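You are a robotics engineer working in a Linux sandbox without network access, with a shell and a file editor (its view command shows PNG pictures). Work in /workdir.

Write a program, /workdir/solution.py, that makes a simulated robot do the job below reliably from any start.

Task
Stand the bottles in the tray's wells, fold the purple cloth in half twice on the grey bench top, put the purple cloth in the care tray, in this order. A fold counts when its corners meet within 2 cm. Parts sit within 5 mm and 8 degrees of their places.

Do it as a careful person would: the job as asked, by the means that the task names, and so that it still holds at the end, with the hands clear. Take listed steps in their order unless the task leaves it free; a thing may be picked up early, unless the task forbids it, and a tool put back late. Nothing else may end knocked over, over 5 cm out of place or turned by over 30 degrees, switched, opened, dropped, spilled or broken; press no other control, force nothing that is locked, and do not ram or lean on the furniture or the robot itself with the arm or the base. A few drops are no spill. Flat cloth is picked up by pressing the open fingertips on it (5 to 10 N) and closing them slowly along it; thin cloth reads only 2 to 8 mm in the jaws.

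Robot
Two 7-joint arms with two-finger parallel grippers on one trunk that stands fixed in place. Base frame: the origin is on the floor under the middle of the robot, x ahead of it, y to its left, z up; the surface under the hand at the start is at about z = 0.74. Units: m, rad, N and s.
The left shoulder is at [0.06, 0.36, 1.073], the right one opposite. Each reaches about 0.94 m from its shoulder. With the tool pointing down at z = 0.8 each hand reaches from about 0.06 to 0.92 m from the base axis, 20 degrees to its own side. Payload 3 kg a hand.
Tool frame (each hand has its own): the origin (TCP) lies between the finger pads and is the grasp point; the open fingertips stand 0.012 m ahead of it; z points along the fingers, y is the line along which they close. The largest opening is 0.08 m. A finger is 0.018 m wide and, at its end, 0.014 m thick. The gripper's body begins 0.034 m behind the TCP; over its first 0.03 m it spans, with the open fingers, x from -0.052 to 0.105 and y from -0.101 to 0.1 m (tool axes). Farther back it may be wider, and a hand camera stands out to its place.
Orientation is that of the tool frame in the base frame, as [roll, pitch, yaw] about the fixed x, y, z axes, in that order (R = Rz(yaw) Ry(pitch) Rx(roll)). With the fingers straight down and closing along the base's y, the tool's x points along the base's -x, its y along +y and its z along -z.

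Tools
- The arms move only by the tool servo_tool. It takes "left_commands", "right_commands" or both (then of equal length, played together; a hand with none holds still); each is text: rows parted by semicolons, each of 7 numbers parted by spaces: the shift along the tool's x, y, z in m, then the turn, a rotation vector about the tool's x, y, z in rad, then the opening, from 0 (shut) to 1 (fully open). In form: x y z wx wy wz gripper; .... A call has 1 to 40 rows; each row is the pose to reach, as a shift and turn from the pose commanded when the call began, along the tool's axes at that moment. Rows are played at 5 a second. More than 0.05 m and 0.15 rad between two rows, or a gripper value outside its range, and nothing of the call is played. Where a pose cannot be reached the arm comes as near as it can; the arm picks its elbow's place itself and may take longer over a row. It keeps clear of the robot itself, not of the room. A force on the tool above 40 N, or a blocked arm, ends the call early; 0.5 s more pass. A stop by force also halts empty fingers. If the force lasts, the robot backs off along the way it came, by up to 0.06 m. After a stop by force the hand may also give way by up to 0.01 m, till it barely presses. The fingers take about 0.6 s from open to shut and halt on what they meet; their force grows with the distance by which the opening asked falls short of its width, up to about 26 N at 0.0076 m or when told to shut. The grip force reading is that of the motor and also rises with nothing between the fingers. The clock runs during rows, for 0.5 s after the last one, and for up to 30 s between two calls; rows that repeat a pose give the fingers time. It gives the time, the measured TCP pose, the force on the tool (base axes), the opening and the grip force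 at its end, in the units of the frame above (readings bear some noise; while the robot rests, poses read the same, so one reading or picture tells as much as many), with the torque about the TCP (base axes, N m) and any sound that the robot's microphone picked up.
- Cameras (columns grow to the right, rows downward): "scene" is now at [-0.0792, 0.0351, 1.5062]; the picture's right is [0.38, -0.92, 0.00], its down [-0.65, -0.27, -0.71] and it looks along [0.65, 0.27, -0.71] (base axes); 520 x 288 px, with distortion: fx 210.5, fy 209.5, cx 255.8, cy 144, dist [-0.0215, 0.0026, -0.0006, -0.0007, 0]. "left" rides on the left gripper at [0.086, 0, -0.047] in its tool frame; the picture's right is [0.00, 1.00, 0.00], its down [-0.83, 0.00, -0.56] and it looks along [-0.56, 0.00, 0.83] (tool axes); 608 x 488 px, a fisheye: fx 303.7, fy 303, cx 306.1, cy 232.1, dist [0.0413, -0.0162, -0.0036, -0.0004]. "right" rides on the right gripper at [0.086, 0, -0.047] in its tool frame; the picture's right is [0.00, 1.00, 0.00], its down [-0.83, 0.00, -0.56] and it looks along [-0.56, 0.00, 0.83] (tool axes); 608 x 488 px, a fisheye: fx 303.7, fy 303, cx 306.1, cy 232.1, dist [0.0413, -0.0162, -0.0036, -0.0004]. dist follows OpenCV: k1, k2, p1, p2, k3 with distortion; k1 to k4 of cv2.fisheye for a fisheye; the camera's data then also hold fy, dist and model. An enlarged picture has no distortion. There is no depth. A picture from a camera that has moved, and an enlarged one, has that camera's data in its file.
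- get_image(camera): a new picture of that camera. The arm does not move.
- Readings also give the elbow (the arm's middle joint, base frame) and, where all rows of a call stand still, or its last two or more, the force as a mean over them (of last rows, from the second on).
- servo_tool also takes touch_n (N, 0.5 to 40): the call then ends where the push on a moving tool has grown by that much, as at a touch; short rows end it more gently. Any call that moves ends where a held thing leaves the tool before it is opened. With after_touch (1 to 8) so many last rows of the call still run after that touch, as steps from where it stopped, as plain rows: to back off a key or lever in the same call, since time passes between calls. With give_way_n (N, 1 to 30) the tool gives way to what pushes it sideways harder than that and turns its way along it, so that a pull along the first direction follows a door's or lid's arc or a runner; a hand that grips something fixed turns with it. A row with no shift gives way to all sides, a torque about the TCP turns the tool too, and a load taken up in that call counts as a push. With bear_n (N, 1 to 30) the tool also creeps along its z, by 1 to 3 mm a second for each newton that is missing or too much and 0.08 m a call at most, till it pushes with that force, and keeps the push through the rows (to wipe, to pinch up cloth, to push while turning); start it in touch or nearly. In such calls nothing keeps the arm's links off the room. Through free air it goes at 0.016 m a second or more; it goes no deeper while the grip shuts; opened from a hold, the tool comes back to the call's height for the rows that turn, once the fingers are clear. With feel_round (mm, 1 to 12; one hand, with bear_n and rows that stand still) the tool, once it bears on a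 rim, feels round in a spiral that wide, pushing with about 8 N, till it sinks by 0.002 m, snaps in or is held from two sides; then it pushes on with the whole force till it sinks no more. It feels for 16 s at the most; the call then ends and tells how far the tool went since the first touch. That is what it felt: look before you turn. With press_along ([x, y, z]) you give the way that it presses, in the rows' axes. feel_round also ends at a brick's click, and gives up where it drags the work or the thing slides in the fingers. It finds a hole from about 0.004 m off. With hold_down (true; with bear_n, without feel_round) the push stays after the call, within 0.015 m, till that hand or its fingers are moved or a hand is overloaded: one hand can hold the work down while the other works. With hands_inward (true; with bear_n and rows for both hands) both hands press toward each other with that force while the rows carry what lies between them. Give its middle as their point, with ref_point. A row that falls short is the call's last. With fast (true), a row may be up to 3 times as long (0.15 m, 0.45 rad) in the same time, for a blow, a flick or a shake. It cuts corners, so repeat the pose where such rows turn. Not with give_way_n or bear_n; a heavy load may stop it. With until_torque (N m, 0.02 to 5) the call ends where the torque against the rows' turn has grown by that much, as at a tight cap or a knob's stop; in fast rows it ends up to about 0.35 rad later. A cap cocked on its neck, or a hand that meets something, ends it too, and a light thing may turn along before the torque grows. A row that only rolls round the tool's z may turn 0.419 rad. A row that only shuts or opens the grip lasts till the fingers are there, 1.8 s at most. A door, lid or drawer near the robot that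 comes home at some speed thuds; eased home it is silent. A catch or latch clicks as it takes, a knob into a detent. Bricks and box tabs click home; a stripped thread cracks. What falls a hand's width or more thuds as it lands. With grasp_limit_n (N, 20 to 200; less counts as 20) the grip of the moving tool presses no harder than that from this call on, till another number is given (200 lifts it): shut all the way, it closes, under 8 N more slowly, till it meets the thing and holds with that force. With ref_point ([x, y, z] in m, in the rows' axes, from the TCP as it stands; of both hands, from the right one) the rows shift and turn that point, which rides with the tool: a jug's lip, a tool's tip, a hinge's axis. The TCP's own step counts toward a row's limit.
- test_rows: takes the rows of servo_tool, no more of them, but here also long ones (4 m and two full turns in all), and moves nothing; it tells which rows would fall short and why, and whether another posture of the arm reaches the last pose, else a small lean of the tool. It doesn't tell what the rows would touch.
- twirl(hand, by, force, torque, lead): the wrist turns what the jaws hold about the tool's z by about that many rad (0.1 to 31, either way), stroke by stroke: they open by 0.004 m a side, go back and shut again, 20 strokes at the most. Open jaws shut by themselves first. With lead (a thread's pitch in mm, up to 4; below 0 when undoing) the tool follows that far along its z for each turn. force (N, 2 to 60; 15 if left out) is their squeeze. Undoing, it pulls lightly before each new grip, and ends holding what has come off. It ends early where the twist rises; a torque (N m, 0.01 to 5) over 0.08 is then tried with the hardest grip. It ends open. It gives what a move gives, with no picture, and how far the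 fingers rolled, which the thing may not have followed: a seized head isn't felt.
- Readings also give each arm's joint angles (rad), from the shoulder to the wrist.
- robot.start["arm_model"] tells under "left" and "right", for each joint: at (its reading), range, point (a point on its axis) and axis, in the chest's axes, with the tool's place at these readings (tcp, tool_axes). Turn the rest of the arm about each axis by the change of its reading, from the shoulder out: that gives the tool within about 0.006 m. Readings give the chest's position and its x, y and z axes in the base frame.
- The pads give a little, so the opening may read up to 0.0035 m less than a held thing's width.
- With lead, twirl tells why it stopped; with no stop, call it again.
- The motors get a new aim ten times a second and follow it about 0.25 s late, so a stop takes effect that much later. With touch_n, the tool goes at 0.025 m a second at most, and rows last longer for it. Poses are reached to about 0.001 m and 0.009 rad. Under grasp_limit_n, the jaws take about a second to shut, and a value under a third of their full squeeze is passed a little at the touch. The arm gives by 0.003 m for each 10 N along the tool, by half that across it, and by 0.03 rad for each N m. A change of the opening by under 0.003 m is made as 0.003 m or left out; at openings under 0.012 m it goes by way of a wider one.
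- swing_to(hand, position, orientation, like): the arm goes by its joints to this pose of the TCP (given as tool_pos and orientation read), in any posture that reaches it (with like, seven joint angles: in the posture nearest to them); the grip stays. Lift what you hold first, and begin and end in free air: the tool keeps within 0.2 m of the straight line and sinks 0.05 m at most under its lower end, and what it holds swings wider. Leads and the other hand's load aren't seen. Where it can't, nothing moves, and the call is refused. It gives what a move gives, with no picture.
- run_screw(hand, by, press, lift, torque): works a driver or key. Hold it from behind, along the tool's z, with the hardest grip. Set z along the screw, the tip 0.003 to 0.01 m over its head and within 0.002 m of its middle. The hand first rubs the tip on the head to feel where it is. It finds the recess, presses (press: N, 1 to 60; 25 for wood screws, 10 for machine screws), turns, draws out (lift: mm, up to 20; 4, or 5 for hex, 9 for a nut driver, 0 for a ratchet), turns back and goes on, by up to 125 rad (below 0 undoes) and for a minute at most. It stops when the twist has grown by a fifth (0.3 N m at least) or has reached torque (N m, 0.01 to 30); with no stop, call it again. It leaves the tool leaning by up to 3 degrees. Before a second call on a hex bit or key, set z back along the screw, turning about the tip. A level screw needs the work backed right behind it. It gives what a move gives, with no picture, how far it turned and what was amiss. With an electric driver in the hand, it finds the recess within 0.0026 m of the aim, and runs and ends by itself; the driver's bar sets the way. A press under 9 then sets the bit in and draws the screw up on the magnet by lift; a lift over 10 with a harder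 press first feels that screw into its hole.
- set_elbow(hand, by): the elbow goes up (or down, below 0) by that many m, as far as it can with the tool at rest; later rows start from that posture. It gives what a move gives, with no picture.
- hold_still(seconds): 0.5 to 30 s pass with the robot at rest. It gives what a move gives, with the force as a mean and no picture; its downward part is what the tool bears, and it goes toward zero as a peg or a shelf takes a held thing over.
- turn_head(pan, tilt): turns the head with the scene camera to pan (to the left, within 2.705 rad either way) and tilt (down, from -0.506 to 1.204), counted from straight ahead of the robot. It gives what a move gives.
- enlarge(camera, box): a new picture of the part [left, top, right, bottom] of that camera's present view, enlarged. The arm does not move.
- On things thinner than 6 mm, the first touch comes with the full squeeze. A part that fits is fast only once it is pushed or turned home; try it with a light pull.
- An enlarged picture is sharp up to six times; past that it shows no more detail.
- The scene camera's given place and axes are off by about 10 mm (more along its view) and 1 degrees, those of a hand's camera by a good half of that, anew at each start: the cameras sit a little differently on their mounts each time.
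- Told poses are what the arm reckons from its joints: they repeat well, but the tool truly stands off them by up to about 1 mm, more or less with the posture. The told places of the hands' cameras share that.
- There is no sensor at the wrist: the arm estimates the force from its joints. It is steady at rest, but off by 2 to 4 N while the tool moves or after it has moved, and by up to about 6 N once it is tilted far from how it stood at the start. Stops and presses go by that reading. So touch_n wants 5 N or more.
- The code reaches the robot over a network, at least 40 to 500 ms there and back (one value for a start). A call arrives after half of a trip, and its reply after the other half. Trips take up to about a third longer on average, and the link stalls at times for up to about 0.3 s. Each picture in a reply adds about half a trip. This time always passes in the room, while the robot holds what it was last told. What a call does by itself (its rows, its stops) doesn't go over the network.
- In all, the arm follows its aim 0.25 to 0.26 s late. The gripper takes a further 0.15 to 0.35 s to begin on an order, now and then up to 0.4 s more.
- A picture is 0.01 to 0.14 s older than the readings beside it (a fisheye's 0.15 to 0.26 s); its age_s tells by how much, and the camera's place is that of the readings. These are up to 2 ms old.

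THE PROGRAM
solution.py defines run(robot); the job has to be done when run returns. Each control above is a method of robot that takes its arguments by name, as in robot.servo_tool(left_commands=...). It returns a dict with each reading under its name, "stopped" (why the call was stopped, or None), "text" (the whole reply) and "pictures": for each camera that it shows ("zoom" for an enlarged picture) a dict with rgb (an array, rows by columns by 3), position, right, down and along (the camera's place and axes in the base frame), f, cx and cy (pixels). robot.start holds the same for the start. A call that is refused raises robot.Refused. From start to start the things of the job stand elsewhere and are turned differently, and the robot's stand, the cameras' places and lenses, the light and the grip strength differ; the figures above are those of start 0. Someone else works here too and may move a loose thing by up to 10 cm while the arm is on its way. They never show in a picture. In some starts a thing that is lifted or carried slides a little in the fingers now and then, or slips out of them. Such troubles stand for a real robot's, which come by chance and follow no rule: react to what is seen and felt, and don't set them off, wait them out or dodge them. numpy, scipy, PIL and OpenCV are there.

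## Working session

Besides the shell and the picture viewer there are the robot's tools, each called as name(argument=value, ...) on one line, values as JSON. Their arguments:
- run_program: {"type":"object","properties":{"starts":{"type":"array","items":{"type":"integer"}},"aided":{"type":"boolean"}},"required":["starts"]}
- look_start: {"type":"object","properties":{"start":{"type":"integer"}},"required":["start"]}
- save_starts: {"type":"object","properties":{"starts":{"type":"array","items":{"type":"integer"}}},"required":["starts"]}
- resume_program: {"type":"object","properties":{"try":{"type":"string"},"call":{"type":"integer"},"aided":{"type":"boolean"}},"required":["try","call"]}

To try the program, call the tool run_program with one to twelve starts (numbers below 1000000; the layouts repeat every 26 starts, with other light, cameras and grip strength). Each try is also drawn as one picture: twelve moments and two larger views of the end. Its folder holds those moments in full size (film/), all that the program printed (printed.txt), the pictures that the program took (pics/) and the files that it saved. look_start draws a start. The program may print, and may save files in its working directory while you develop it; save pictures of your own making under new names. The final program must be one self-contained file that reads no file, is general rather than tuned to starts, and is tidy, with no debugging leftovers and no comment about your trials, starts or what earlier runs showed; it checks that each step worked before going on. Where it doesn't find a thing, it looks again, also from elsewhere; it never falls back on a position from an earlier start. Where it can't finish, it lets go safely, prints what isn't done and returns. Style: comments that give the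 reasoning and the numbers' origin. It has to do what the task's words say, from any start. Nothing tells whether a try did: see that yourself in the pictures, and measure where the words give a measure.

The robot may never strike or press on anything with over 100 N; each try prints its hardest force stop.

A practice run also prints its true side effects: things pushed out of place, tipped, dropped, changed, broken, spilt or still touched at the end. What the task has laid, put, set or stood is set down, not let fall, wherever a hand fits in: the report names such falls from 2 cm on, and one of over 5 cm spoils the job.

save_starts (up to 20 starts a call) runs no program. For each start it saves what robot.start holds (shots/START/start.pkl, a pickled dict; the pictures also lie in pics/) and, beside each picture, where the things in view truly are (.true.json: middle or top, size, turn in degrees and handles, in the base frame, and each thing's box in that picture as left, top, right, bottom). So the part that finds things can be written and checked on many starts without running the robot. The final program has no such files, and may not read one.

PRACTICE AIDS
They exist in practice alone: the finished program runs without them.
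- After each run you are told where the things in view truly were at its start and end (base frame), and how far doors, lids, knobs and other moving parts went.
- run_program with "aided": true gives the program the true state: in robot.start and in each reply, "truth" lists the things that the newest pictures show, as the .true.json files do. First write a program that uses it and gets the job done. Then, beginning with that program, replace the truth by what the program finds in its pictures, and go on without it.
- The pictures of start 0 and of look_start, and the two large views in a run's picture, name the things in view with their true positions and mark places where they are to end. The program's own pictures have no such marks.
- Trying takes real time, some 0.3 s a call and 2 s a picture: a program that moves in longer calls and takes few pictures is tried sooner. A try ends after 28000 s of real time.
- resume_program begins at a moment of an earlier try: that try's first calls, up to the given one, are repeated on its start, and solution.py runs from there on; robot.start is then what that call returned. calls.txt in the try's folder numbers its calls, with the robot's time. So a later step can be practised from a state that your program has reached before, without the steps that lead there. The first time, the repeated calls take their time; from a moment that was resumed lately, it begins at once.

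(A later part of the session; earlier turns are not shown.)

run_program(starts=[0,1,3,11,17,21], aided=true)

```text
start 0: the program ran to its end; ended at 206 s after 119 calls; force stops 0; side effects: none; picture: runs/008_start0/film.png
truly, at the start (base frame, m): care tray middle [0.67, 0.457, 0.755], turned 95.0 degrees; polish bottle middle [0.634, -0.049, 0.795], turned 98.0 degrees; cleaner bottle middle [0.615, 0.041, 0.789], turned 89.0 degrees; oil bottle middle [0.692, -0.035, 0.783], turned 64.0 degrees; purple cloth middle [0.588, 0.246, 0.758], its own corners [[0.495, 0.262, 0.741], [0.497, 0.189, 0.747], [0.644, 0.268, 0.743], [0.565, 0.347, 0.771]], 23% lying open; tray top [0.698, 0.46, 0.745], turned 95.0 degrees; red plug middle [0.481, -0.125, 0.746], turned -90.0 degrees; red lead middle [0.581, -0.145, 0.743]; red plug middle [0.481, -0.165, 0.746], turned -90.0 degrees; yellow plug middle [0.481, -0.21, 0.746], turned -90.0 degrees; yellow lead middle [0.58, -0.23, 0.743]; yellow plug middle [0.481, -0.25, 0.746], turned -90.0 degrees; orange plug middle [0.48, -0.36, 0.746], turned -180.0 degrees
truly, at the end (base frame, m): care tray middle [0.67, 0.457, 0.755], turned 95.0 degrees; polish bottle middle [0.566, 0.379, 0.8], turned 101.0 degrees; cleaner bottle middle [0.56, 0.451, 0.794], turned 49.0 degrees; oil bottle middle [0.71, -0.109, 0.753], turned 159.0 degrees; purple cloth middle [0.588, 0.246, 0.758], its own corners [[0.495, 0.262, 0.741], [0.497, 0.189, 0.747], [0.644, 0.268, 0.743], [0.565, 0.347, 0.771]], 23% lying open; tray top [0.698, 0.46, 0.745], turned 95.0 degrees; red plug middle [0.481, -0.165, 0.746], turned -90.0 degrees; red plug middle [0.481, -0.125, 0.746], turned -90.0 degrees; yellow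 plug middle [0.481, -0.21, 0.746], turned -90.0 degrees; yellow plug middle [0.481, -0.25, 0.746], turned -90.0 degrees; orange plug middle [0.44, -0.36, 0.746], turned -180.0 degrees; red lead middle [0.581, -0.145, 0.743]; yellow lead middle [0.58, -0.23, 0.743]; orange plug middle [0.48, -0.36, 0.746], turned -180.0 degrees
oil bottle stopped in row 6 (left hand): the held thing left the tool; the commanded pose is now the measured one
oil bottle the oil bottle is nowhere to be seen
oil bottle the oil bottle is nowhere to be seen
oil bottle the oil bottle is nowhere to be seen
oil bottle the oil bottle is nowhere to be seen
state {'left': [-0.0002, 0.0096, -0.0005, -0.0008, 0.0012, -0.0042], 'right': [0.0038, 0.0022, -0.0031, 0.0007, 0.0057, -0.0065]} [0.6701, 0.4558, 1.659] 119

start 1: the program ran to its end; ended at 161 s after 84 calls; force stops 0; side effects: none; picture: runs/008_start1/film.png
truly, at the start (base frame, m): care tray middle [0.689, 0.408, 0.755], turned 97.0 degrees; polish bottle middle [0.607, -0.142, 0.795], turned 56.0 degrees; cleaner bottle middle [0.737, -0.103, 0.789], turned 100.0 degrees; oil bottle middle [0.544, 0.225, 0.783], turned 33.0 degrees; purple cloth middle [0.702, 0.105, 0.758], its own corners [[0.623, 0.108, 0.741], [0.658, 0.025, 0.744], [0.735, 0.132, 0.77], [0.624, 0.167, 0.741]], 24% lying open; grey bench top top [0.749, -0.467, 0.74], turned -90.0 degrees; tray top [0.717, 0.412, 0.745], turned 97.0 degrees; red plug middle [0.531, -0.225, 0.746], turned -90.0 degrees; red lead middle [0.631, -0.245, 0.743]; red plug middle [0.531, -0.265, 0.746], turned -90.0 degrees; yellow plug middle [0.531, -0.31, 0.746], turned -90.0 degrees; yellow lead middle [0.63, -0.33, 0.743]; yellow plug middle [0.531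, -0.35, 0.746], turned -90.0 degrees; tape tray middle [0.27, 0.624, 0.757], turned 0.0 degrees; orange plug middle [0.53, -0.461, 0.746], turned -180.0 degrees; orange plug middle [0.49, -0.461, 0.746], turned 180.0 degrees
truly, at the end (base frame, m): care tray middle [0.689, 0.408, 0.755], turned 97.0 degrees; polish bottle middle [0.589, 0.327, 0.8], turned 49.0 degrees; cleaner bottle middle [0.579, 0.399, 0.794], turned 70.0 degrees; oil bottle middle [0.572, 0.467, 0.788], turned -8.0 degrees; purple cloth middle [0.702, 0.105, 0.758], its own corners [[0.623, 0.108, 0.741], [0.658, 0.025, 0.744], [0.735, 0.132, 0.77], [0.624, 0.167, 0.741]], 24% lying open; tray top [0.717, 0.412, 0.745], turned 97.0 degrees; red plug middle [0.531, -0.225, 0.746], turned -90.0 degrees; red plug middle [0.531, -0.265, 0.746], turned -90.0 degrees; yellow plug middle [0.531, -0.31, 0.746], turned -90.0 degrees; yellow plug middle [0.531, -0.35, 0.746], turned -90.0 degrees
state {'left': [0.0036, -0.0064, -0.0043, -0.0115, -0.0102, -0.0076], 'right': [0.0043, -0.0, 0.0035, -0.0005, 0.0002, -0.0093]} [0.6899, 0.4086, 1.6906] 84

start 3: the program ran to its end; ended at 186 s after 118 calls; force stops 0; side effects: none; picture: runs/008_start3/film.png
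truly, at the start (base frame, m): care tray middle [0.746, 0.313, 0.755], turned 87.0 degrees; polish bottle middle [0.476, -0.16, 0.795], turned 118.0 degrees; cleaner bottle middle [0.638, -0.03, 0.789], turned -16.0 degrees; oil bottle middle [0.704, -0.005, 0.783], turned 14.0 degrees; purple cloth middle [0.55, 0.069, 0.756], its own corners [[0.444, 0.05, 0.741], [0.5, -0.019, 0.741], [0.631, 0.099, 0.741], [0.512, 0.186, 0.742]], 27% lying open; tray top [0.773, 0.312, 0.745], turned 87.0 degrees; red lead middle [0.581, -0.245, 0.743]; yellow lead middle [0.58, -0.33, 0.743]; red plug middle [0.481, -0.225, 0.746], turned -90.0 degrees; red plug middle [0.481, -0.265, 0.746], turned -90.0 degrees; yellow plug middle [0.481, -0.31, 0.746], turned -90.0 degrees; yellow plug middle [0.481, -0.35, 0.746], turned -90.0 degrees; orange plug middle [0.48, -0.46, 0.746], turned -180.0 degrees; modular synthesizer middle [0.62, -0.535, 0.772], turned -90.0 degrees; orange plug middle [0.44, -0.46, 0.746], turned -180.0 degrees; patch chart middle [0.869, -0.535, 0.873], turned -90.0 degrees
truly, at the end (base frame, m): care tray middle [0.746, 0.313, 0.755], turned 87.0 degrees; polish bottle middle [0.633, 0.251, 0.8], turned 124.0 degrees; cleaner bottle middle [0.636, 0.323, 0.794], turned 14.0 degrees; oil bottle middle [0.638, -0.031, 0.753], turned -35.0 degrees; purple cloth middle [0.55, 0.069, 0.756], its own corners [[0.444, 0.05, 0.741], [0.5, -0.019, 0.741], [0.631, 0.099, 0.741], [0.512, 0.186, 0.742]], 27% lying open; tray top [0.773, 0.312, 0.745], turned 87.0 degrees; red plug middle [0.481, -0.225, 0.746], turned -90.0 degrees; red plug middle [0.481, -0.265, 0.746], turned -90.0 degrees; yellow plug middle [0.481, -0.31, 0.746], turned -90.0 degrees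; yellow plug middle [0.481, -0.35, 0.746], turned -90.0 degrees; red lead middle [0.581, -0.245, 0.743]
oil bottle stopped in row 9 (left hand): the held thing left the tool; the commanded pose is now the measured one
oil bottle the oil bottle is nowhere to be seen
oil bottle the oil bottle is nowhere to be seen
oil bottle the oil bottle is nowhere to be seen
oil bottle the oil bottle is nowhere to be seen
state {'left': [-0.0024, 0.0025, -0.0098, 0.0086, 0.0088, 0.0074], 'right': [-0.0034, 0.009, 0.0116, 0.0086, -0.004, -0.0056]} [0.7455, 0.3129, 1.5203] 118

start 11: the program ran to its end; ended at 215 s after 143 calls; force stops 0; side effects: none; picture: runs/008_start11/film.png
truly, at the start (base frame, m): care tray middle [0.597, 0.374, 0.755], turned 126.0 degrees; polish bottle middle [0.794, -0.14, 0.795], turned -57.0 degrees; cleaner bottle middle [0.403, -0.096, 0.789], turned -129.0 degrees; oil bottle middle [0.697, -0.316, 0.783], turned -111.0 degrees; purple cloth middle [0.626, 0.109, 0.757], its own corners [[0.556, 0.133, 0.741], [0.53, 0.069, 0.743], [0.661, 0.13, 0.762], [0.576, 0.18, 0.741]], 24% lying open; grey bench top top [0.699, -0.467, 0.74], turned -90.0 degrees; tray top [0.619, 0.391, 0.745], turned 126.0 degrees; red lead middle [0.581, -0.245, 0.743]; yellow lead middle [0.58, -0.33, 0.743]; red plug middle [0.481, -0.225, 0.746], turned -90.0 degrees; red plug middle [0.481, -0.265, 0.746], turned -90.0 degrees; yellow plug middle [0.481, -0.31, 0.746], turned -90.0 degrees; yellow plug middle [0.481, -0.35, 0.746], turned -90.0 degrees; orange plug middle [0.48, -0.46, 0.746], turned -180.0 degrees; modular synthesizer middle [0.62, -0.535, 0.772], turned -90.0 degrees; orange plug middle [0.44, -0.46, 0.746],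 turned -180.0 degrees
truly, at the end (base frame, m): care tray middle [0.597, 0.374, 0.755], turned 126.0 degrees; polish bottle middle [0.548, 0.254, 0.8], turned -62.0 degrees; cleaner bottle middle [0.505, 0.313, 0.794], turned -140.0 degrees; oil bottle middle [0.466, 0.366, 0.788], turned -126.0 degrees; purple cloth middle [0.626, 0.109, 0.757], its own corners [[0.556, 0.133, 0.741], [0.53, 0.069, 0.743], [0.661, 0.13, 0.762], [0.576, 0.18, 0.741]], 24% lying open; tray top [0.619, 0.391, 0.745], turned 126.0 degrees; red plug middle [0.481, -0.225, 0.746], turned -90.0 degrees; red plug middle [0.481, -0.265, 0.746], turned -90.0 degrees; yellow plug middle [0.481, -0.31, 0.746], turned -90.0 degrees; yellow plug middle [0.481, -0.35, 0.746], turned -90.0 degrees; red lead middle [0.581, -0.245, 0.743]
polish bottle stopped in row 7 (right hand): the held thing left the tool; the commanded pose is now the measured one
oil bottle stopped in row 5 (right hand): the held thing left the tool; the commanded pose is now the measured one
oil bottle stopped in row 4 (right hand): the held thing left the tool; the commanded pose is now the measured one
state {'left': [0.004, 0.0015, 0.0112, 0.0033, -0.0002, -0.0032], 'right': [-0.0026, 0.0018, -0.0013, -0.007, -0.0024, -0.0086]} [0.5963, 0.3746, 2.2043] 143

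start 17: the program ran to its end; ended at 237 s after 152 calls; force stops 0; side effects: none; picture: runs/008_start17/film.png
truly, at the start (base frame, m): care tray middle [0.727, 0.613, 0.755], turned -170.0 degrees; polish bottle middle [0.892, -0.002, 0.795], turned 171.0 degrees; cleaner bottle middle [0.777, -0.142, 0.789], turned 41.0 degrees; oil bottle middle [0.68, -0.038, 0.783], turned -117.0 degrees; purple cloth middle [0.688, 0.253, 0.757], its own corners [[0.594, 0.249, 0.754], [0.626, 0.174, 0.741], [0.744, 0.265, 0.741], [0.651, 0.346, 0.741]], 23% lying open; tray top [0.722, 0.64, 0.745], turned -170.0 degrees; orange lead middle [0.56, -0.46, 0.743]; blue plug middle [0.581, -0.62, 0.746], turned -90.0 degrees; blue plug middle [0.581, -0.66, 0.746], turned -90.0 degrees; orange plug middle [0.54, -0.361, 0.746], turned 180.0 degrees; green plug middle [0.581, -0.705, 0.746], turned -90.0 degrees; orange plug middle [0.58, -0.361, 0.746], turned -180.0 degrees; green plug middle [0.581, -0.745, 0.746], turned -90.0 degrees; blue lead middle [0.68, -0.64, 0.743]; modular synthesizer middle [0.72, -0.435, 0.772], turned -90.0 degrees; teal block middle [0.535, -0.83, 0.77], turned -90.0 degrees
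truly, at the end (base frame, m): care tray middle [0.727, 0.613, 0.755], turned -170.0 degrees; polish bottle middle [0.892, -0.002, 0.795], turned 171.0 degrees; cleaner bottle middle [0.742, 0.504, 0.794], turned 35.0 degrees; oil bottle middle [0.673, 0.493, 0.788], turned -125.0 degrees; purple cloth middle [0.688, 0.253, 0.757], its own corners [[0.594, 0.249, 0.754], [0.626, 0.174, 0.741], [0.744, 0.265, 0.741], [0.651, 0.346, 0.741]], 23% lying open; tray top [0.722, 0.64, 0.745], turned -170.0 degrees; red plug middle [0.581, -0.165, 0.746], turned -90.0 degrees; red plug middle [0.581, -0.125, 0.746], turned -90.0 degrees; yellow plug middle [0.581, -0.21, 0.746], turned -90.0 degrees; yellow plug middle [0.581, -0.25, 0.746], turned -90.0 degrees
polish bottle the polish bottle is nowhere to be seen
polish bottle the polish bottle is nowhere to be seen
polish bottle the polish bottle is nowhere to be seen
polish bottle the polish bottle is nowhere to be seen
polish bottle the polish bottle is nowhere to be seen
oil bottle the tray is not where it was seen
oil bottle the oil bottle is not where it was seen
state {'left': [-0.0026, -0.0013, 0.0051, 0.006, -0.003, 0.004], 'right': [0.0027, 0.0021, 0.0069, -0.0002, 0.0012, -0.0066]} [0.7269, 0.6123, 3.3134] 152

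start 21: the program ran to its end; ended at 287 s after 176 calls; force stops 0; side effects: none; picture: runs/008_start21/film.png
truly, at the start (base frame, m): care tray middle [0.677, 0.434, 0.755], turned -133.0 degrees; polish bottle middle [0.819, -0.222, 0.795], turned -88.0 degrees; cleaner bottle middle [0.68, -0.098, 0.789], turned 5.0 degrees; oil bottle middle [0.798, -0.091, 0.783], turned 61.0 degrees; purple cloth middle [0.722, 0.074, 0.759], its own corners [[0.627, 0.08, 0.763], [0.668, 0.005, 0.751], [0.783, 0.075, 0.756], [0.67, 0.151, 0.741]], 22% lying open; tray top [0.657, 0.454, 0.745], turned -133.0 degrees; orange lead middle [0.56, -0.56, 0.743]; orange plug middle [0.54, -0.461, 0.746], turned 180.0 degrees; orange plug middle [0.58, -0.461, 0.746], turned -180.0 degrees; blue plug middle [0.581, -0.72, 0.746], turned -90.0 degrees; blue plug middle [0.581, -0.76, 0.746], turned -90.0 degrees; green plug middle [0.581, -0.805, 0.746], turned -90.0 degrees; yellow plug middle [0.581, -0.35, 0.746], turned -90.0 degrees; modular synthesizer middle [0.72, -0.535, 0.772], turned -90.0 degrees; green plug middle [0.581, -0.845, 0.746], turned -90.0 degrees; blue lead middle [0.68, -0.74, 0.743]
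truly, at the end (base frame, m): care tray middle [0.677, 0.434, 0.755], turned -133.0 degrees; polish bottle middle [0.804, 0.409, 0.8], turned -86.0 degrees; cleaner bottle middle [0.755, 0.356, 0.794], turned 2.0 degrees; oil bottle middle [0.708, 0.287, 0.798], turned -41.0 degrees; purple cloth middle [0.722, 0.074, 0.759], its own corners [[0.627, 0.08, 0.763], [0.668, 0.005, 0.751], [0.783, 0.075, 0.756], [0.67, 0.151, 0.741]], 22% lying open; tray top [0.657, 0.454, 0.745], turned -133.0 degrees; red plug middle [0.581, -0.225, 0.746], turned -90.0 degrees; red plug middle [0.581, -0.265, 0.746], turned -90.0 degrees
cleaner bottle the tray is not where it was seen
cleaner bottle the cleaner bottle is nowhere to be seen
cleaner bottle the cleaner bottle is nowhere to be seen
cleaner bottle the cleaner bottle is nowhere to be seen
cleaner bottle the cleaner bottle is nowhere to be seen
oil bottle the tray is not where it was seen
oil bottle the oil bottle is nowhere to be seen
oil bottle the oil bottle is nowhere to be seen
oil bottle the oil bottle is nowhere to be seen
state {'left': [-0.0016, 0.0017, 0.0045, -0.0043, 0.0116, -0.0049], 'right': [0.003, 0.0084, -0.0118, -0.004, -0.0086, -0.0061]} [0.6772, 0.4359, 3.9568] 176
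```

```bash
cd /workdir && wc -l src/* dev/* && cat src/p0_core.py
```

```text
  389 src/p0_core.py
  271 src/p1_things.py
  130 src/p2_bench.py
  172 src/p3_bottles.py
   57 dev/cal.py
   31 dev/col.py
   25 dev/e1.py
   20 dev/e2.py
   14 dev/e3.py
   14 dev/e4.py
   67 dev/geo.py
   40 dev/hooks.py
   79 dev/lib0.py
   16 dev/load.py
    2 dev/mk.sh
   16 dev/mont.py
   36 dev/prof.py
   13 dev/t1.py
   18 dev/t2.py
 1410 total
"""Stand three bottles in the tray's wells, fold the cloth twice, lay it in the tray.

All lengths are in metres and all places in the base frame. A hand's pose is the array
[x, y, z, yaw, lean, roll]; with the three angles at zero the fingers point straight down
and the camera sits on the side of the robot.
"""
from collections import namedtuple

import cv2
import numpy as np
from scipy import ndimage
from scipy.optimize import least_squares
from scipy.spatial.transform import Rotation

HANDS = ("left", "right")
SIDE = {"left": 1.0, "right": -1.0}
UP = np.array([0.0, 0.0, 1.0])

# From the robot's description.
BENCH_Z = 0.74
SHOULDER = {hand: np.array([0.06, 0.36 * SIDE[hand], 1.073]) for hand in HANDS}
FINGERTIP = 0.012                       # the tips stand this far ahead of the TCP
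FULL_OPENING = 0.08
CAMERA_AT = np.array([0.086, 0.0, -0.047])
CAMERA_TILT = 0.597                     # a hand's camera looks this far across its fingers
ROW_SHIFT, ROW_TURN = 0.048, 0.14       # just under what one row may do

# Where an idle hand waits: in front of its shoulder, over everything on the bench.
PARK = {hand: np.array([0.42, 0.45 * SIDE[hand], 1.10, 0, 0, 0]) for hand in HANDS}


class Setback(Exception):
    """A step did not work out; the caller looks again and has another go."""


# ------------------------------------------------------------------------------ geometry

def unit(v):
    v = np.asarray(v, float)
    return v / (np.linalg.norm(v, axis=-1, keepdims=True) + 1e-12)


def length(v):
    return np.linalg.norm(v, axis=-1)


def heading(angle):
    return np.stack([np.cos(angle), np.sin(angle)], -1)


def bearing(v):
    return np.arctan2(v[..., 1], v[..., 0])


def wrap(angle, period=2 * np.pi):
    return (angle + period / 2) % period - period / 2


def across(v):
    """A level vector turned a quarter to the left."""
    return np.stack([-v[..., 1], v[..., 0]], -1)


def at_height(xy, z):
    xy = np.asarray(xy, float)[..., :2]
    return np.concatenate([xy, np.broadcast_to(z, xy.shape[:-1])[..., None]], -1)


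def pose_at(xy, z, yaw=0.0, lean=0.0):
    return np.array([xy[0], xy[1], z, yaw, lean, 0.0])


def shifted(pose, by):
    return pose + np.r_[by, np.zeros(6 - len(by))]


def raised(pose, z):
    return shifted(pose, [0, 0, z - pose[2]])


def tool_axes(pose):
    """The tool's axes as columns. A positive lean points the fingers away from the camera."""
    turn = Rotation.from_euler("ZYX", [pose[3], -pose[4], pose[5]])
    return turn.as_matrix() * [-1, 1, -1]


def reach_left(hand, pose):
    """How much reach the arm has to spare at this pose; below zero it is out of reach.

    From the arm model: the last joint's axis is met 0.207 behind the TCP, the wrist lies
    0.088 beside that and can get 0.719 from the shoulder, of which 0.70 is used. The last
    joint turns 2.08 rad inward and 3.65 outward; the elbow's swing takes up some 0.4.
    """
    along = tool_axes(pose)[:, 2]
    out = pose[:3] - 0.207 * along - SHOULDER[hand]
    wrist = out - 0.088 * unit(out - (out @ along) * along)
    inward = SIDE[hand] * (pose[3] - bearing(out))
    return min(0.70 - length(wrist), 0.2 * (1.65 - inward), 0.2 * (inward + 3.3))


def pose_to_view(point, distance, yaw, lean):
    """The pose whose camera has a point in the clear part of its view, above the fingers."""
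    pose = pose_at([0, 0], 0, yaw, lean)
    axes = tool_axes(pose)
    sight = axes @ [-np.sin(CAMERA_TILT - 0.2), 0, np.cos(CAMERA_TILT - 0.2)]
    return shifted(pose, point - distance * sight - axes @ CAMERA_AT)


class Grid:
    """A level raster of the base frame: rows run along x, columns along y."""

    def __init__(self, low, high, cell):
        self.low, self.cell = np.array(low, float), cell
        self.xy = np.stack(np.meshgrid(*(np.arange(a, b, cell) for a, b in zip(low, high)),
                                       indexing="ij"), -1)

    def place(self, index):
        return self.low + np.asarray(index) * self.cell

    def read(self, values, xy):
        index = np.moveaxis((np.asarray(xy) - self.low) / self.cell, -1, 0)
        flat = ndimage.map_coordinates(values.astype(np.float32), index.reshape(2, -1), order=1)
        return flat.reshape(index.shape[1:])


# All of the bench that a hand can get to.
WORKSPACE = Grid((0.24, -0.50), (1.02, 0.86), 0.004)


# ------------------------------------------------------------------------------ pictures

class Picture:
    """A picture with its lens, and with the camera's pose as corrected for its mount."""

    def __init__(self, data, camera, mount, grey):
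        self.data, self.camera, self.grey = data, camera, grey
        self.layers = {}
        told = np.stack([data["right"], data["down"], data["along"]], 1)
        self.position = data["position"] + told @ mount[:3]
        self.axes = told @ Rotation.from_rotvec(mount[3:]).as_matrix()
        self.size = np.array(data["rgb"].shape[1::-1])

    def remounted(self, mount):
        twin = Picture(self.data, self.camera, mount, self.grey)
        twin.layers = self.layers
        return twin

    def project(self, points):
        x, y, z = np.moveaxis((points - self.position) @ self.axes, -1, 0)
        lens, k = self.data, self.data.get("dist")
        if lens.get("model") == "fisheye":
            r = np.hypot(x, y) + 1e-12
            t = np.arctan2(r, z)
            scale = t * (1 + k[0] * t**2 + k[1] * t**4 + k[2] * t**6 + k[3] * t**8) / r
        else:
            z = np.maximum(z, 1e-3)
            r2 = np.minimum((x * x + y * y) / z**2, 4.0)
            scale = (1 + k[0] * r2 + k[1] * r2**2) / z if k is not None else 1 / z
        return np.stack([lens["cx"] + lens["f"] * scale * x,
                         lens["cy"] + lens.get("fy", lens["f"]) * scale * y], -1)

    def sees(self, points):
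        """Whether points fall in the frame, clear of the hand's own fingers and the dark rim."""
        pixels = self.project(points)
        inside = ((pixels > 2) & (pixels < self.size - 3)).all(-1)
        if self.camera in HANDS:
            x, y, z = np.moveaxis(unit((points - self.position) @ self.axes), -1, 0)
            inside &= (y < 0.24) & (z > 0.50)
        return inside

    def pixel_size(self, point):
        return length(point - self.position) / self.data["f"]

    def layer(self, name):
        """One measure of colour for every pixel, with the bench top as neutral and as 1."""
        if not self.layers:
            smooth = cv2.GaussianBlur(self.data["rgb"].astype(np.float32), (0, 0), 0.8)
            r, g, b = np.moveaxis((smooth + 4) / self.grey.astype(np.float32), -1, 0)
            red, blue = np.log(r / g), np.log(b / g)
            light = (r + g + b) / 3
            self.layers.update(red=red, blue=blue, light=light, dark=-light, unblue=-b,
                               warm=red - blue, tint=np.hypot(red, blue))
        return self.layers[name]

    def read(self, name, pixels):
        return ndimage.map_coordinates(self.layer(name), [pixels[..., 1], pixels[..., 0]],
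                                       order=1, mode="nearest")


def bench_grey(data):
    """The bench top's colour to this camera: the median of the neutral pixels that fall on it."""
    plain = Picture(data, None, np.zeros(6), None)
    points = at_height(Grid((0.45, -0.45), (0.90, 0.50), 0.01).xy, BENCH_Z)
    u, v = plain.project(points)[plain.sees(points)].astype(int).T
    colours = data["rgb"][v, u] + 4.0
    tint = np.ptp(np.log(colours), axis=1)
    return np.median(colours[tint <= np.percentile(tint, 60)], axis=0)


def ramp(value, low, high):
    """0 at low, 1 at high and straight between them: a soft threshold."""
    return np.clip((value - low) / (high - low), 0, 1)


# A stretch of a model's outline: its points, a step outward from each of them, and the layer
# that falls off in that direction.
Edge = namedtuple("Edge", "points outward layer")


def trace(picture, edge, reach):
    """Where, within reach of a modelled edge, the picture has it: pixels, normals, found."""
    pixels = picture.project(edge.points)
    normals = across(unit(np.gradient(pixels, axis=0)))
    outward = picture.project(edge.points + 0.002 * edge.outward) - pixels
    normals *= np.sign((outward * normals).sum(1))[:, None]
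    span = max(2.5, reach / picture.pixel_size(edge.points.mean(0)))
    steps = np.arange(-span, span, 0.2)
    values = picture.read(edge.layer, pixels[:, None] + steps[:, None] * normals[:, None])
    fall = -ndimage.gaussian_filter1d(values, 4, axis=1, order=1, mode="nearest") / 0.2
    best = fall.argmax(1)
    # Grain gives slopes of about 0.01 a pixel; a real edge is several times steeper.
    found = (fall.max(1) > 0.03) & (best > 2) & (best < len(steps) - 3) & picture.sees(edge.points)
    return pixels + steps[best, None] * normals, normals, found


def fit_edges(model, guess, spread, reaches):
    """Fit a model's numbers to the edges in pictures, searching ever more narrowly.

    model(numbers) gives (picture, edge) pairs; spread says how far each number may plausibly
    lie from its guess. Returns the numbers and the share of the visible outline that lies
    within 0.7 mm of an edge, which tells a true fit from a false one.
    """
    guess = np.array(guess, float)
    numbers = guess
    for reach in reaches:
        traced = [trace(picture, edge, reach) for picture, edge in model(numbers)]

        def misfit(trial):
            rows = [((picture.project(edge.points) - pixels) * normals).sum(1)[found]
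                    * picture.pixel_size(edge.points[0])
                    for (picture, edge), (pixels, normals, found) in zip(model(trial), traced)]
            return np.concatenate(rows + [0.0003 * (trial - guess) / spread])

        result = least_squares(misfit, numbers, loss="cauchy", f_scale=reach / 5,
                               x_scale=spread, max_nfev=15, gtol=None)
        numbers = result.x
    visible = sum(picture.sees(edge.points).sum() for picture, edge in model(numbers))
    return numbers, (np.abs(result.fun[:-len(guess)]) < 0.0007).sum() / max(visible, 20)


# ------------------------------------------------------------------------------ the robot

class Rig:
    """The robot's controls in terms of absolute poses and corrected pictures."""

    def __init__(self, robot):
        self.robot = robot
        self.readings = robot.start
        self.aim = {hand: np.zeros(6) for hand in HANDS}
        self.aim = {hand: self.pose(hand) for hand in HANDS}
        self.opening = {hand: FULL_OPENING if self.width(hand) > 0.03 else 0.0 for hand in HANDS}
        self.mount = {camera: np.zeros(6) for camera in (*HANDS, "scene")}
        self.lens, self.grey = {}, {}

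    def pose(self, hand):
        axes = Rotation.from_euler("xyz", self.readings[hand + "_orientation"]).as_matrix()
        yaw, pitch, roll = Rotation.from_matrix(axes * [-1, 1, -1]).as_euler("ZYX")
        yaw = self.aim[hand][3] + wrap(yaw - self.aim[hand][3])
        return np.r_[self.readings[hand + "_tool_pos"], yaw, -pitch, roll]

    def width(self, hand):
        return self.readings[hand + "_width"]

    def rows(self, hand, track):
        start, axes = self.aim[hand], tool_axes(self.aim[hand])
        rows = [[*(pose[:3] - start[:3]) @ axes,
                 *Rotation.from_matrix(axes.T @ tool_axes(pose)).as_rotvec(),
                 opening / FULL_OPENING] for pose, opening in track]
        return "; ".join(" ".join(f"{value:.5f}" for value in row) for row in rows)

    def play(self, tracks, **options):
        """Play a list of (pose, opening) for each hand. Returns why it stopped, or None."""
        for first in range(0, len(next(iter(tracks.values()))), 40):
            part = {hand: track[first:first + 40] for hand, track in tracks.items()}
            self.readings = self.robot.servo_tool(
                **{hand + "_commands": self.rows(hand, track) for hand, track in part.items()},
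                **options)
            stopped = self.readings["stopped"]
            for hand, track in part.items():
                self.aim[hand], self.opening[hand] = track[-1]
                measured = self.pose(hand)
                off = measured - self.aim[hand]
                # Rows count from the commanded pose, which a stop or a press leaves elsewhere.
                if length(off[3:]) > 0.016 or "measured one" in (stopped or ""):
                    self.aim[hand] = measured
                elif length(off[:3]) > 0.003 or stopped or "bear_n" in options:
                    self.aim[hand] = np.r_[measured[:3], self.aim[hand][3:]]
            if stopped:
                return stopped
        return None

    def legs(self, routes, speed):
        """Rows along each hand's poses in turn, with the hands in step and every leg eased."""
        tracks = {hand: [] for hand in routes}
        at = dict(self.aim)
        for goals in zip(*routes.values()):
            ways = {hand: goal - at[hand] for hand, goal in zip(routes, goals)}
            rows = max(max(length(way[:3]) / min(speed / 5, ROW_SHIFT), length(way[3:]) / ROW_TURN)
                       for way in ways.values())
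            count = int(np.ceil(1.3 * rows + 1e-9))
            for u in np.arange(1, count + 1) / count:
                eased = u - 0.25 * np.sin(2 * np.pi * u) / (2 * np.pi)
                for hand, way in ways.items():
                    tracks[hand].append((at[hand] + eased * way, self.opening[hand]))
            at.update(zip(routes, goals))
        return tracks

    def move_hands(self, routes, speed=0.24):
        """Take hands through free air, and make sure that they got there."""
        # The last row is repeated: a hand's picture is a quarter of a second old.
        tracks = {hand: track + track[-1:] for hand, track in self.legs(routes, speed).items()}
        stopped = self.play(tracks)
        if stopped:
            raise Setback(stopped)
        for hand, route in routes.items():
            if length((self.pose(hand) - route[-1])[:3]) > 0.008:
                raise Setback(f"the {hand} hand fell short of its pose")

    def move(self, hand, *poses, speed=0.24):
        self.move_hands({hand: poses}, speed)

    def travel(self, hand, pose, height):
        """Rise to a safe height, cross over and come down on a pose."""
        start = self.aim[hand]
        self.move(hand, raised(start, max(start[2], height)),
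                  raised(pose, max(pose[2], height)), pose)

    def settle(self, hand, pose):
        """Come onto a pose more closely than one move does, by making up what is missing."""
        for _ in range(3):
            off = pose - self.pose(hand)
            if length(off[:2]) < 0.0004 and length(off[3:]) < 0.006:
                break
            self.move(hand, self.aim[hand] + off, speed=0.08)

    def touch_down(self, hand, z, force=6.0):
        """Go straight down to z at the most. Returns whether something was met."""
        tracks = self.legs({hand: [raised(self.aim[hand], z)]}, speed=0.05)
        return bool(self.play(tracks, touch_n=force))

    def grip(self, openings):
        self.play({hand: [(self.aim[hand], opening)] * 2 for hand, opening in openings.items()})

    def park(self, *hands):
        routes = {hand: [raised(self.aim[hand], max(self.aim[hand][2], 1.0)), PARK[hand]]
                  for hand in hands if length(self.aim[hand] - PARK[hand]) > 0.01}
        if routes:
            self.move_hands(routes)

    def look(self, camera):
        data = self.robot.get_image(camera=camera)["pictures"][camera]
        self.lens[camera] = data
        if camera not in self.grey:
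            self.grey[camera] = bench_grey(data)
        return Picture(data, camera, self.mount[camera], self.grey[camera])

    def look_closely(self, hand, points):
        """An enlarged picture from a hand's camera that takes in the given points."""
        if hand not in self.lens:
            self.look(hand)
        pose = self.pose(hand)
        axes = tool_axes(pose)
        sin, cos = np.sin(CAMERA_TILT), np.cos(CAMERA_TILT)
        now = dict(self.lens[hand], position=pose[:3] + axes @ CAMERA_AT, right=axes[:, 1],
                   down=axes @ [-cos, 0, -sin], along=axes @ [-sin, 0, cos])
        whole = Picture(now, hand, self.mount[hand], None)
        pixels = whole.project(np.reshape(points, (-1, 3)))
        low = np.clip(pixels.min(0), 0, whole.size - 60)
        high = np.clip(pixels.max(0), low + 60, whole.size)
        reply = self.robot.enlarge(camera=hand, box=[int(v) for v in (*low, *high)])
        return Picture(reply["pictures"]["zoom"], hand, self.mount[hand], self.grey[hand])


def cube(middle, half):
    """The corners of a box, to say what a picture should take in."""
    signs = np.array([[x, y, z] for x in (-1, 1) for y in (-1, 1) for z in (-1, 1)])
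    return middle + signs * half
```

```bash
cd /workdir && cat src/p1_things.py
```

```text
# ------------------------------------------------------------------------------ the tray

# Measured in rectified close-ups. In the tray's own frame x runs along the row of wells,
# from the widest to the narrowest, and y from the compartment to the wells.
TRAY_HALF = np.array([0.110, 0.138])
TRAY_RIM_Z = BENCH_Z + 0.030
TRAY_FLOOR_Z = BENCH_Z + 0.005
COMPARTMENT = np.array([0.0, -0.028])   # its middle; inside it is 0.21 square
WELL_PLAY = 0.0015                      # each well's radius exceeds its bottle's by this


class Bottle(namedtuple("Bottle", "name radius height hue well")):
    """A kind of bottle. The hue is the bearing of its colour in the (red, blue) layers."""

    CAP_RADIUS, CAP_HEIGHT = 0.010, 0.016
    LABEL_FROM = 0.0305

    @property
    def label_to(self):
        """Where the label's white ends; its top seventh is a dark band."""
        return self.LABEL_FROM + 0.86 * (self.height - 0.035 - self.LABEL_FROM)

    @property
    def shoulder(self):
        return self.height - 0.032

    @property
    def grip_height(self):
        """With the TCP here the pads cover the cap and the tips stay off the shoulder."""
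        return self.height - 0.007


# Tallest first, so that the hand's body passes over those that still stand about.
BOTTLES = (Bottle("polish bottle", 0.0200, 0.110, np.radians(-56), (-0.068, 0.110)),
           Bottle("cleaner bottle", 0.0165, 0.098, np.radians(-143), (0.004, 0.110)),
           Bottle("oil bottle", 0.0130, 0.086, np.radians(-81), (0.072, 0.110)))


def on_tray(tray, xy):
    """Places of the tray's frame in the base frame; a tray is [x, y, yaw]."""
    xy = np.asarray(xy, float)
    return tray[:2] + xy[..., :1] * heading(tray[2]) + xy[..., 1:] * across(heading(tray[2]))


def tray_edges(tray, picture, layer="unblue", wells=True):
    """The tray's outline as the picture should show it, and the far rims of its wells."""
    edges = []
    for out in np.array([[1, 0], [-1, 0], [0, 1], [0, -1]]):
        local = (out + np.linspace(-0.92, 0.92, 24)[:, None] * across(out)) * TRAY_HALF
        normal = on_tray(tray, out) - tray[:2]
        # A side that faces the camera shows its foot, any other its rim. The compartment's
        # walls are rounded off at both, by about a millimetre.
        rounded = local[:, 1] < 0.082
        if (picture.position[:2] - on_tray(tray, out * TRAY_HALF)) @ normal > 0:
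            z, inset = BENCH_Z, 0.0005 + 0.0008 * rounded
        else:
            z, inset = TRAY_RIM_Z - 0.0015 * rounded, 0.0002 + 0 * rounded
        edges.append(Edge(at_height(on_tray(tray, local - inset[:, None] * out), z),
                          at_height(normal, 0), layer))
    for bottle in BOTTLES if wells else ():
        middle = on_tray(tray, bottle.well)
        ring = heading(bearing(middle - picture.position[:2]) + np.linspace(-1.2, 1.2, 14))
        edges.append(Edge(at_height(middle + (bottle.radius + WELL_PLAY) * ring, TRAY_RIM_Z),
                          at_height(-ring, 0), "light"))
    return edges


def tray_box(tray):
    corners = on_tray(tray, cube(np.zeros(3), 1)[:, :2] * (TRAY_HALF + 0.03))
    return at_height(corners, np.tile([BENCH_Z, TRAY_RIM_Z], 4))


def spot_tray(pictures):
    """The tray's rough place: a rectangle of its size with wood inside and none around it."""
    points = at_height(WORKSPACE.xy, TRAY_RIM_Z - 0.01)
    votes, views = 0, 0
    for picture in pictures:
        pixels, seen = picture.project(points), picture.sees(points)
        # The wood's red reads 0.22 to 0.35, that of the brown floor 0.13 at the most.
        wood = (ramp(picture.read("red", pixels), 0.12, 0.22)
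                * ramp(picture.read("blue", pixels), -0.05, -0.20))
        votes, views = votes + seen * (2 * wood - 1), views + seen
    votes = (votes / np.maximum(views, 1)).astype(np.float32)
    offsets = Grid((-0.22, -0.22), (0.222, 0.222), WORKSPACE.cell).xy
    best = (0.0, None)
    for yaw in np.arange(0, np.pi, np.radians(3)):
        beyond = (np.abs(offsets @ np.stack([heading(yaw), across(heading(yaw))], 1))
                  - TRAY_HALF).max(-1)
        inside, around = beyond < 0, (beyond >= 0) & (beyond < 0.025)
        template = (inside / inside.sum() - around / around.sum()).astype(np.float32) / 2
        score = cv2.filter2D(votes, -1, template, borderType=cv2.BORDER_CONSTANT)
        if score.max() > best[0]:
            peak = np.unravel_index(score.argmax(), score.shape)
            best = (score.max(), np.r_[WORKSPACE.place(peak), yaw])
    return best[1] if best[0] > 0.4 else None


def facing_wells(tray, picture):
    """The outline fits both ways round; take the way in which the wells' dark mouths fit too."""
    def contrast(trial):
        ring = heading(np.linspace(0, 2 * np.pi, 24, endpoint=False))
        total = 0.0
        for bottle in BOTTLES:
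            inner, outer = (np.log(picture.read("light", picture.project(at_height(
                on_tray(trial, bottle.well) + (bottle.radius + margin) * ring, TRAY_RIM_Z))))
                for margin in (-0.003, 0.005))
            total += np.abs(outer - inner).mean()
        return total
    return max((tray, tray + [0, 0, np.pi]), key=contrast)


def fit_tray(tray, picture, reach=0.012):
    spread = [0.02, 0.02, 0.1]
    if reach > 0.004:
        tray, _ = fit_edges(lambda t: [(picture, e) for e in tray_edges(t, picture, "warm", False)],
                            tray, spread, (reach, 0.005))
    return fit_edges(lambda t: [(picture, e) for e in tray_edges(t, picture)],
                     tray, spread, (0.003, 0.0015))


def fit_mounts(tray, pictures):
    """The tray's place together with how both hands' cameras truly sit on their mounts.

    The tray keeps still while the cameras turn and shift, so only the true mounts make its
    outline fit in all pictures at once.
    """
    def model(numbers, **how):
        mounts = dict(zip(HANDS, numbers[3:].reshape(2, 6)))
        true = [picture.remounted(mounts[picture.camera]) for picture in pictures]
        return [(p, edge) for p in true for edge in tray_edges(numbers[:3], p, **how)]

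    spread = np.r_[0.02, 0.02, 0.1, np.tile([0.005] * 3 + [0.01] * 3, 2)]
    numbers, _ = fit_edges(lambda n: model(n, layer="warm", wells=False),
                           np.r_[tray, np.zeros(12)], spread, (0.018, 0.007))
    first = pictures[0].remounted(numbers[3:9])
    numbers[:3] = facing_wells(numbers[:3], first)
    numbers, share = fit_edges(model, numbers, spread, (0.003, 0.0015))
    return numbers[:3], dict(zip(HANDS, numbers[3:].reshape(2, 6))), share


# ------------------------------------------------------------------------------ the bottles

def bottle_likeness(picture, bottle, feet, axis):
    """From 0 to 1: coloured body, pale label, coloured shoulder and black cap, each in place."""
    sight = picture.position - feet
    facing = unit(sight - (sight * axis).sum(-1, keepdims=True) * axis)

    def part(radius, height):
        pixels = picture.project(feet + radius * facing + height * axis)
        return [picture.read(name, pixels) for name in ("red", "blue", "light")]

    def coloured(red, blue, tint, tolerance):
        off_hue = np.abs(wrap(np.arctan2(blue, red) - bottle.hue))
        return (ramp(np.hypot(red, blue), tint / 2, tint)
                * ramp(off_hue, tolerance + 0.15, tolerance))

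    # The shoulder faces the light and shows the full colour; sheen dulls the body's.
    shoulder = coloured(*part((bottle.radius + 0.008) / 2, bottle.shoulder + 0.005)[:2], 0.9, 0.15)
    body = coloured(*part(bottle.radius, bottle.LABEL_FROM / 2)[:2], 0.35, 0.45)
    red, blue, light = part(bottle.radius, (bottle.LABEL_FROM + bottle.label_to) / 2)
    label = ramp(np.hypot(red, blue), 0.4, 0.2) * ramp(light, 0.4, 0.6)
    red, blue, light = part(0.003, bottle.height - 0.004)
    cap = ramp(np.hypot(red, blue), 0.25, 0.12) * ramp(light, 0.7, 0.45)
    seen = picture.sees(feet) & picture.sees(feet + bottle.height * axis)
    return seen * cap * shoulder * (0.3 + 0.7 * body) * (0.2 + 0.8 * label)


def spot_bottle(pictures, bottle):
    """The rough place of a bottle that stands on the bench or in a well, or None."""
    feet = at_height(WORKSPACE.xy, BENCH_Z)
    # The cameras' errors part the pictures' peaks by a cell or two, so each is widened.
    scores = np.array([ndimage.gaussian_filter(ndimage.maximum_filter(
        bottle_likeness(picture, bottle, feet, UP), 3), 1.0) for picture in pictures])
    total = (scores**2).sum(0)
    peak = np.unravel_index(total.argmax(), total.shape)
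    # Leads, wood and print score up to 0.35, a bottle seen from the side close to 1.
    return WORKSPACE.place(peak) if scores.max(0)[peak] > 0.45 else None


def bottle_edges(picture, bottle, foot, axis, held=False):
    """A bottle's outline and the label's two rims. In the hand, the fingers hide the cap."""
    sight = picture.position - foot
    sight = sight - (sight @ axis) * axis
    facing, distance = unit(sight), length(sight)
    sideways = np.cross(axis, facing)

    def around(angles):
        return np.cos(angles)[:, None] * facing + np.sin(angles)[:, None] * sideways

    def arc(radius, height, outward, layer, behind=0.0):
        ring = around(behind + np.linspace(-1.1, 1.1, 16))
        return Edge(foot + radius * ring + height * axis, outward * axis, layer)

    def flanks(radius, low, high, layer):
        tangent = np.arccos(min(radius / distance, 1.0))
        heights = np.linspace(low, high, 10)[:, None]
        return [Edge(foot + radius * out + heights * axis, out, layer)
                for out in around(np.array([-tangent, tangent]))]

    edges = [arc(bottle.radius, bottle.LABEL_FROM, 1, "unblue"),
             arc(bottle.radius, bottle.label_to, 1, "light")]
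    if held:
        return edges + flanks(bottle.radius, bottle.LABEL_FROM + 0.001, bottle.label_to, "light")
    top = bottle.height
    return (edges + [arc(bottle.CAP_RADIUS - 0.0003, top, 1, "dark", np.pi)]
            + flanks(bottle.radius, 0.004, bottle.LABEL_FROM - 0.002, "unblue")
            + flanks(bottle.CAP_RADIUS, top - 0.012, top - 0.002, "dark"))


def fit_bottle(picture, bottle, xy, floor=BENCH_Z):
    """A standing bottle's exact place, and how well it fits there."""
    def model(place):
        foot = at_height(place, floor)
        return [(picture, edge) for edge in bottle_edges(picture, bottle, foot, UP)]
    return fit_edges(model, xy, [0.02, 0.02], (0.007, 0.003, 0.0015))


def fit_held_bottle(picture, bottle, foot, axis):
    """A held bottle's foot and axis, starting from where the grip should have left them."""
    def posed(numbers):
        tilted = unit(axis + at_height(numbers[3:], 0))
        return foot + numbers[:3] + bottle.grip_height * (axis - tilted), tilted

    def model(numbers):
        return [(picture, edge) for edge in bottle_edges(picture, bottle, *posed(numbers), True)]

    numbers, share = fit_edges(model, np.zeros(5), [0.002, 0.002, 0.002, 0.02, 0.02],
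                               (0.006, 0.003, 0.0012))
    return *posed(numbers), share


# ------------------------------------------------------------------------------ the bench

def purple(picture, pixels):
    """From 0 to 1. The cloth's blue reads 0.3 to 0.7; blue leads and print lack its red."""
    return (ramp(picture.read("blue", pixels), 0.08, 0.24)
            * ramp(picture.read("red", pixels), -0.08, 0.0))


def largest_patch(mask):
    labels, count = ndimage.label(mask)
    return labels == 1 + np.bincount(labels.ravel())[1:].argmax() if count else mask


def cloth_cells(pictures):
    """The cells of the workspace that most pictures show purple."""
    points = at_height(WORKSPACE.xy, BENCH_Z + 0.01)
    votes = sum(picture.sees(points) * (purple(picture, picture.project(points)) - 0.45)
                for picture in pictures)
    return largest_patch(ndimage.binary_opening(votes > 0, iterations=2))


def bare_cells(pictures):
    """The cells of the workspace that are bare bench top, or lie under the cloth.

    Bare top is neutral in colour and smooth; shadows are too soft to count as edges. A cell
    is bare if any picture shows it so, since tall things hide other cells in each. The
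    floor is cut off by the bench's edge, so only the largest patch is kept.
    """
    points = at_height(WORKSPACE.xy, BENCH_Z)
    bare = False
    for picture in pictures:
        pixels = picture.project(points)
        light = picture.read("light", pixels)
        slope = ndimage.gaussian_gradient_magnitude(np.log(light), 0.7)
        rough = (picture.read("tint", pixels) > 0.16) | (slope > 0.05) | (light < 0.5)
        cloth = ndimage.binary_dilation(purple(picture, pixels) > 0.5, iterations=5)
        bare = bare | (picture.sees(points) & (cloth | ~ndimage.binary_dilation(rough)))
    return largest_patch(bare)
```

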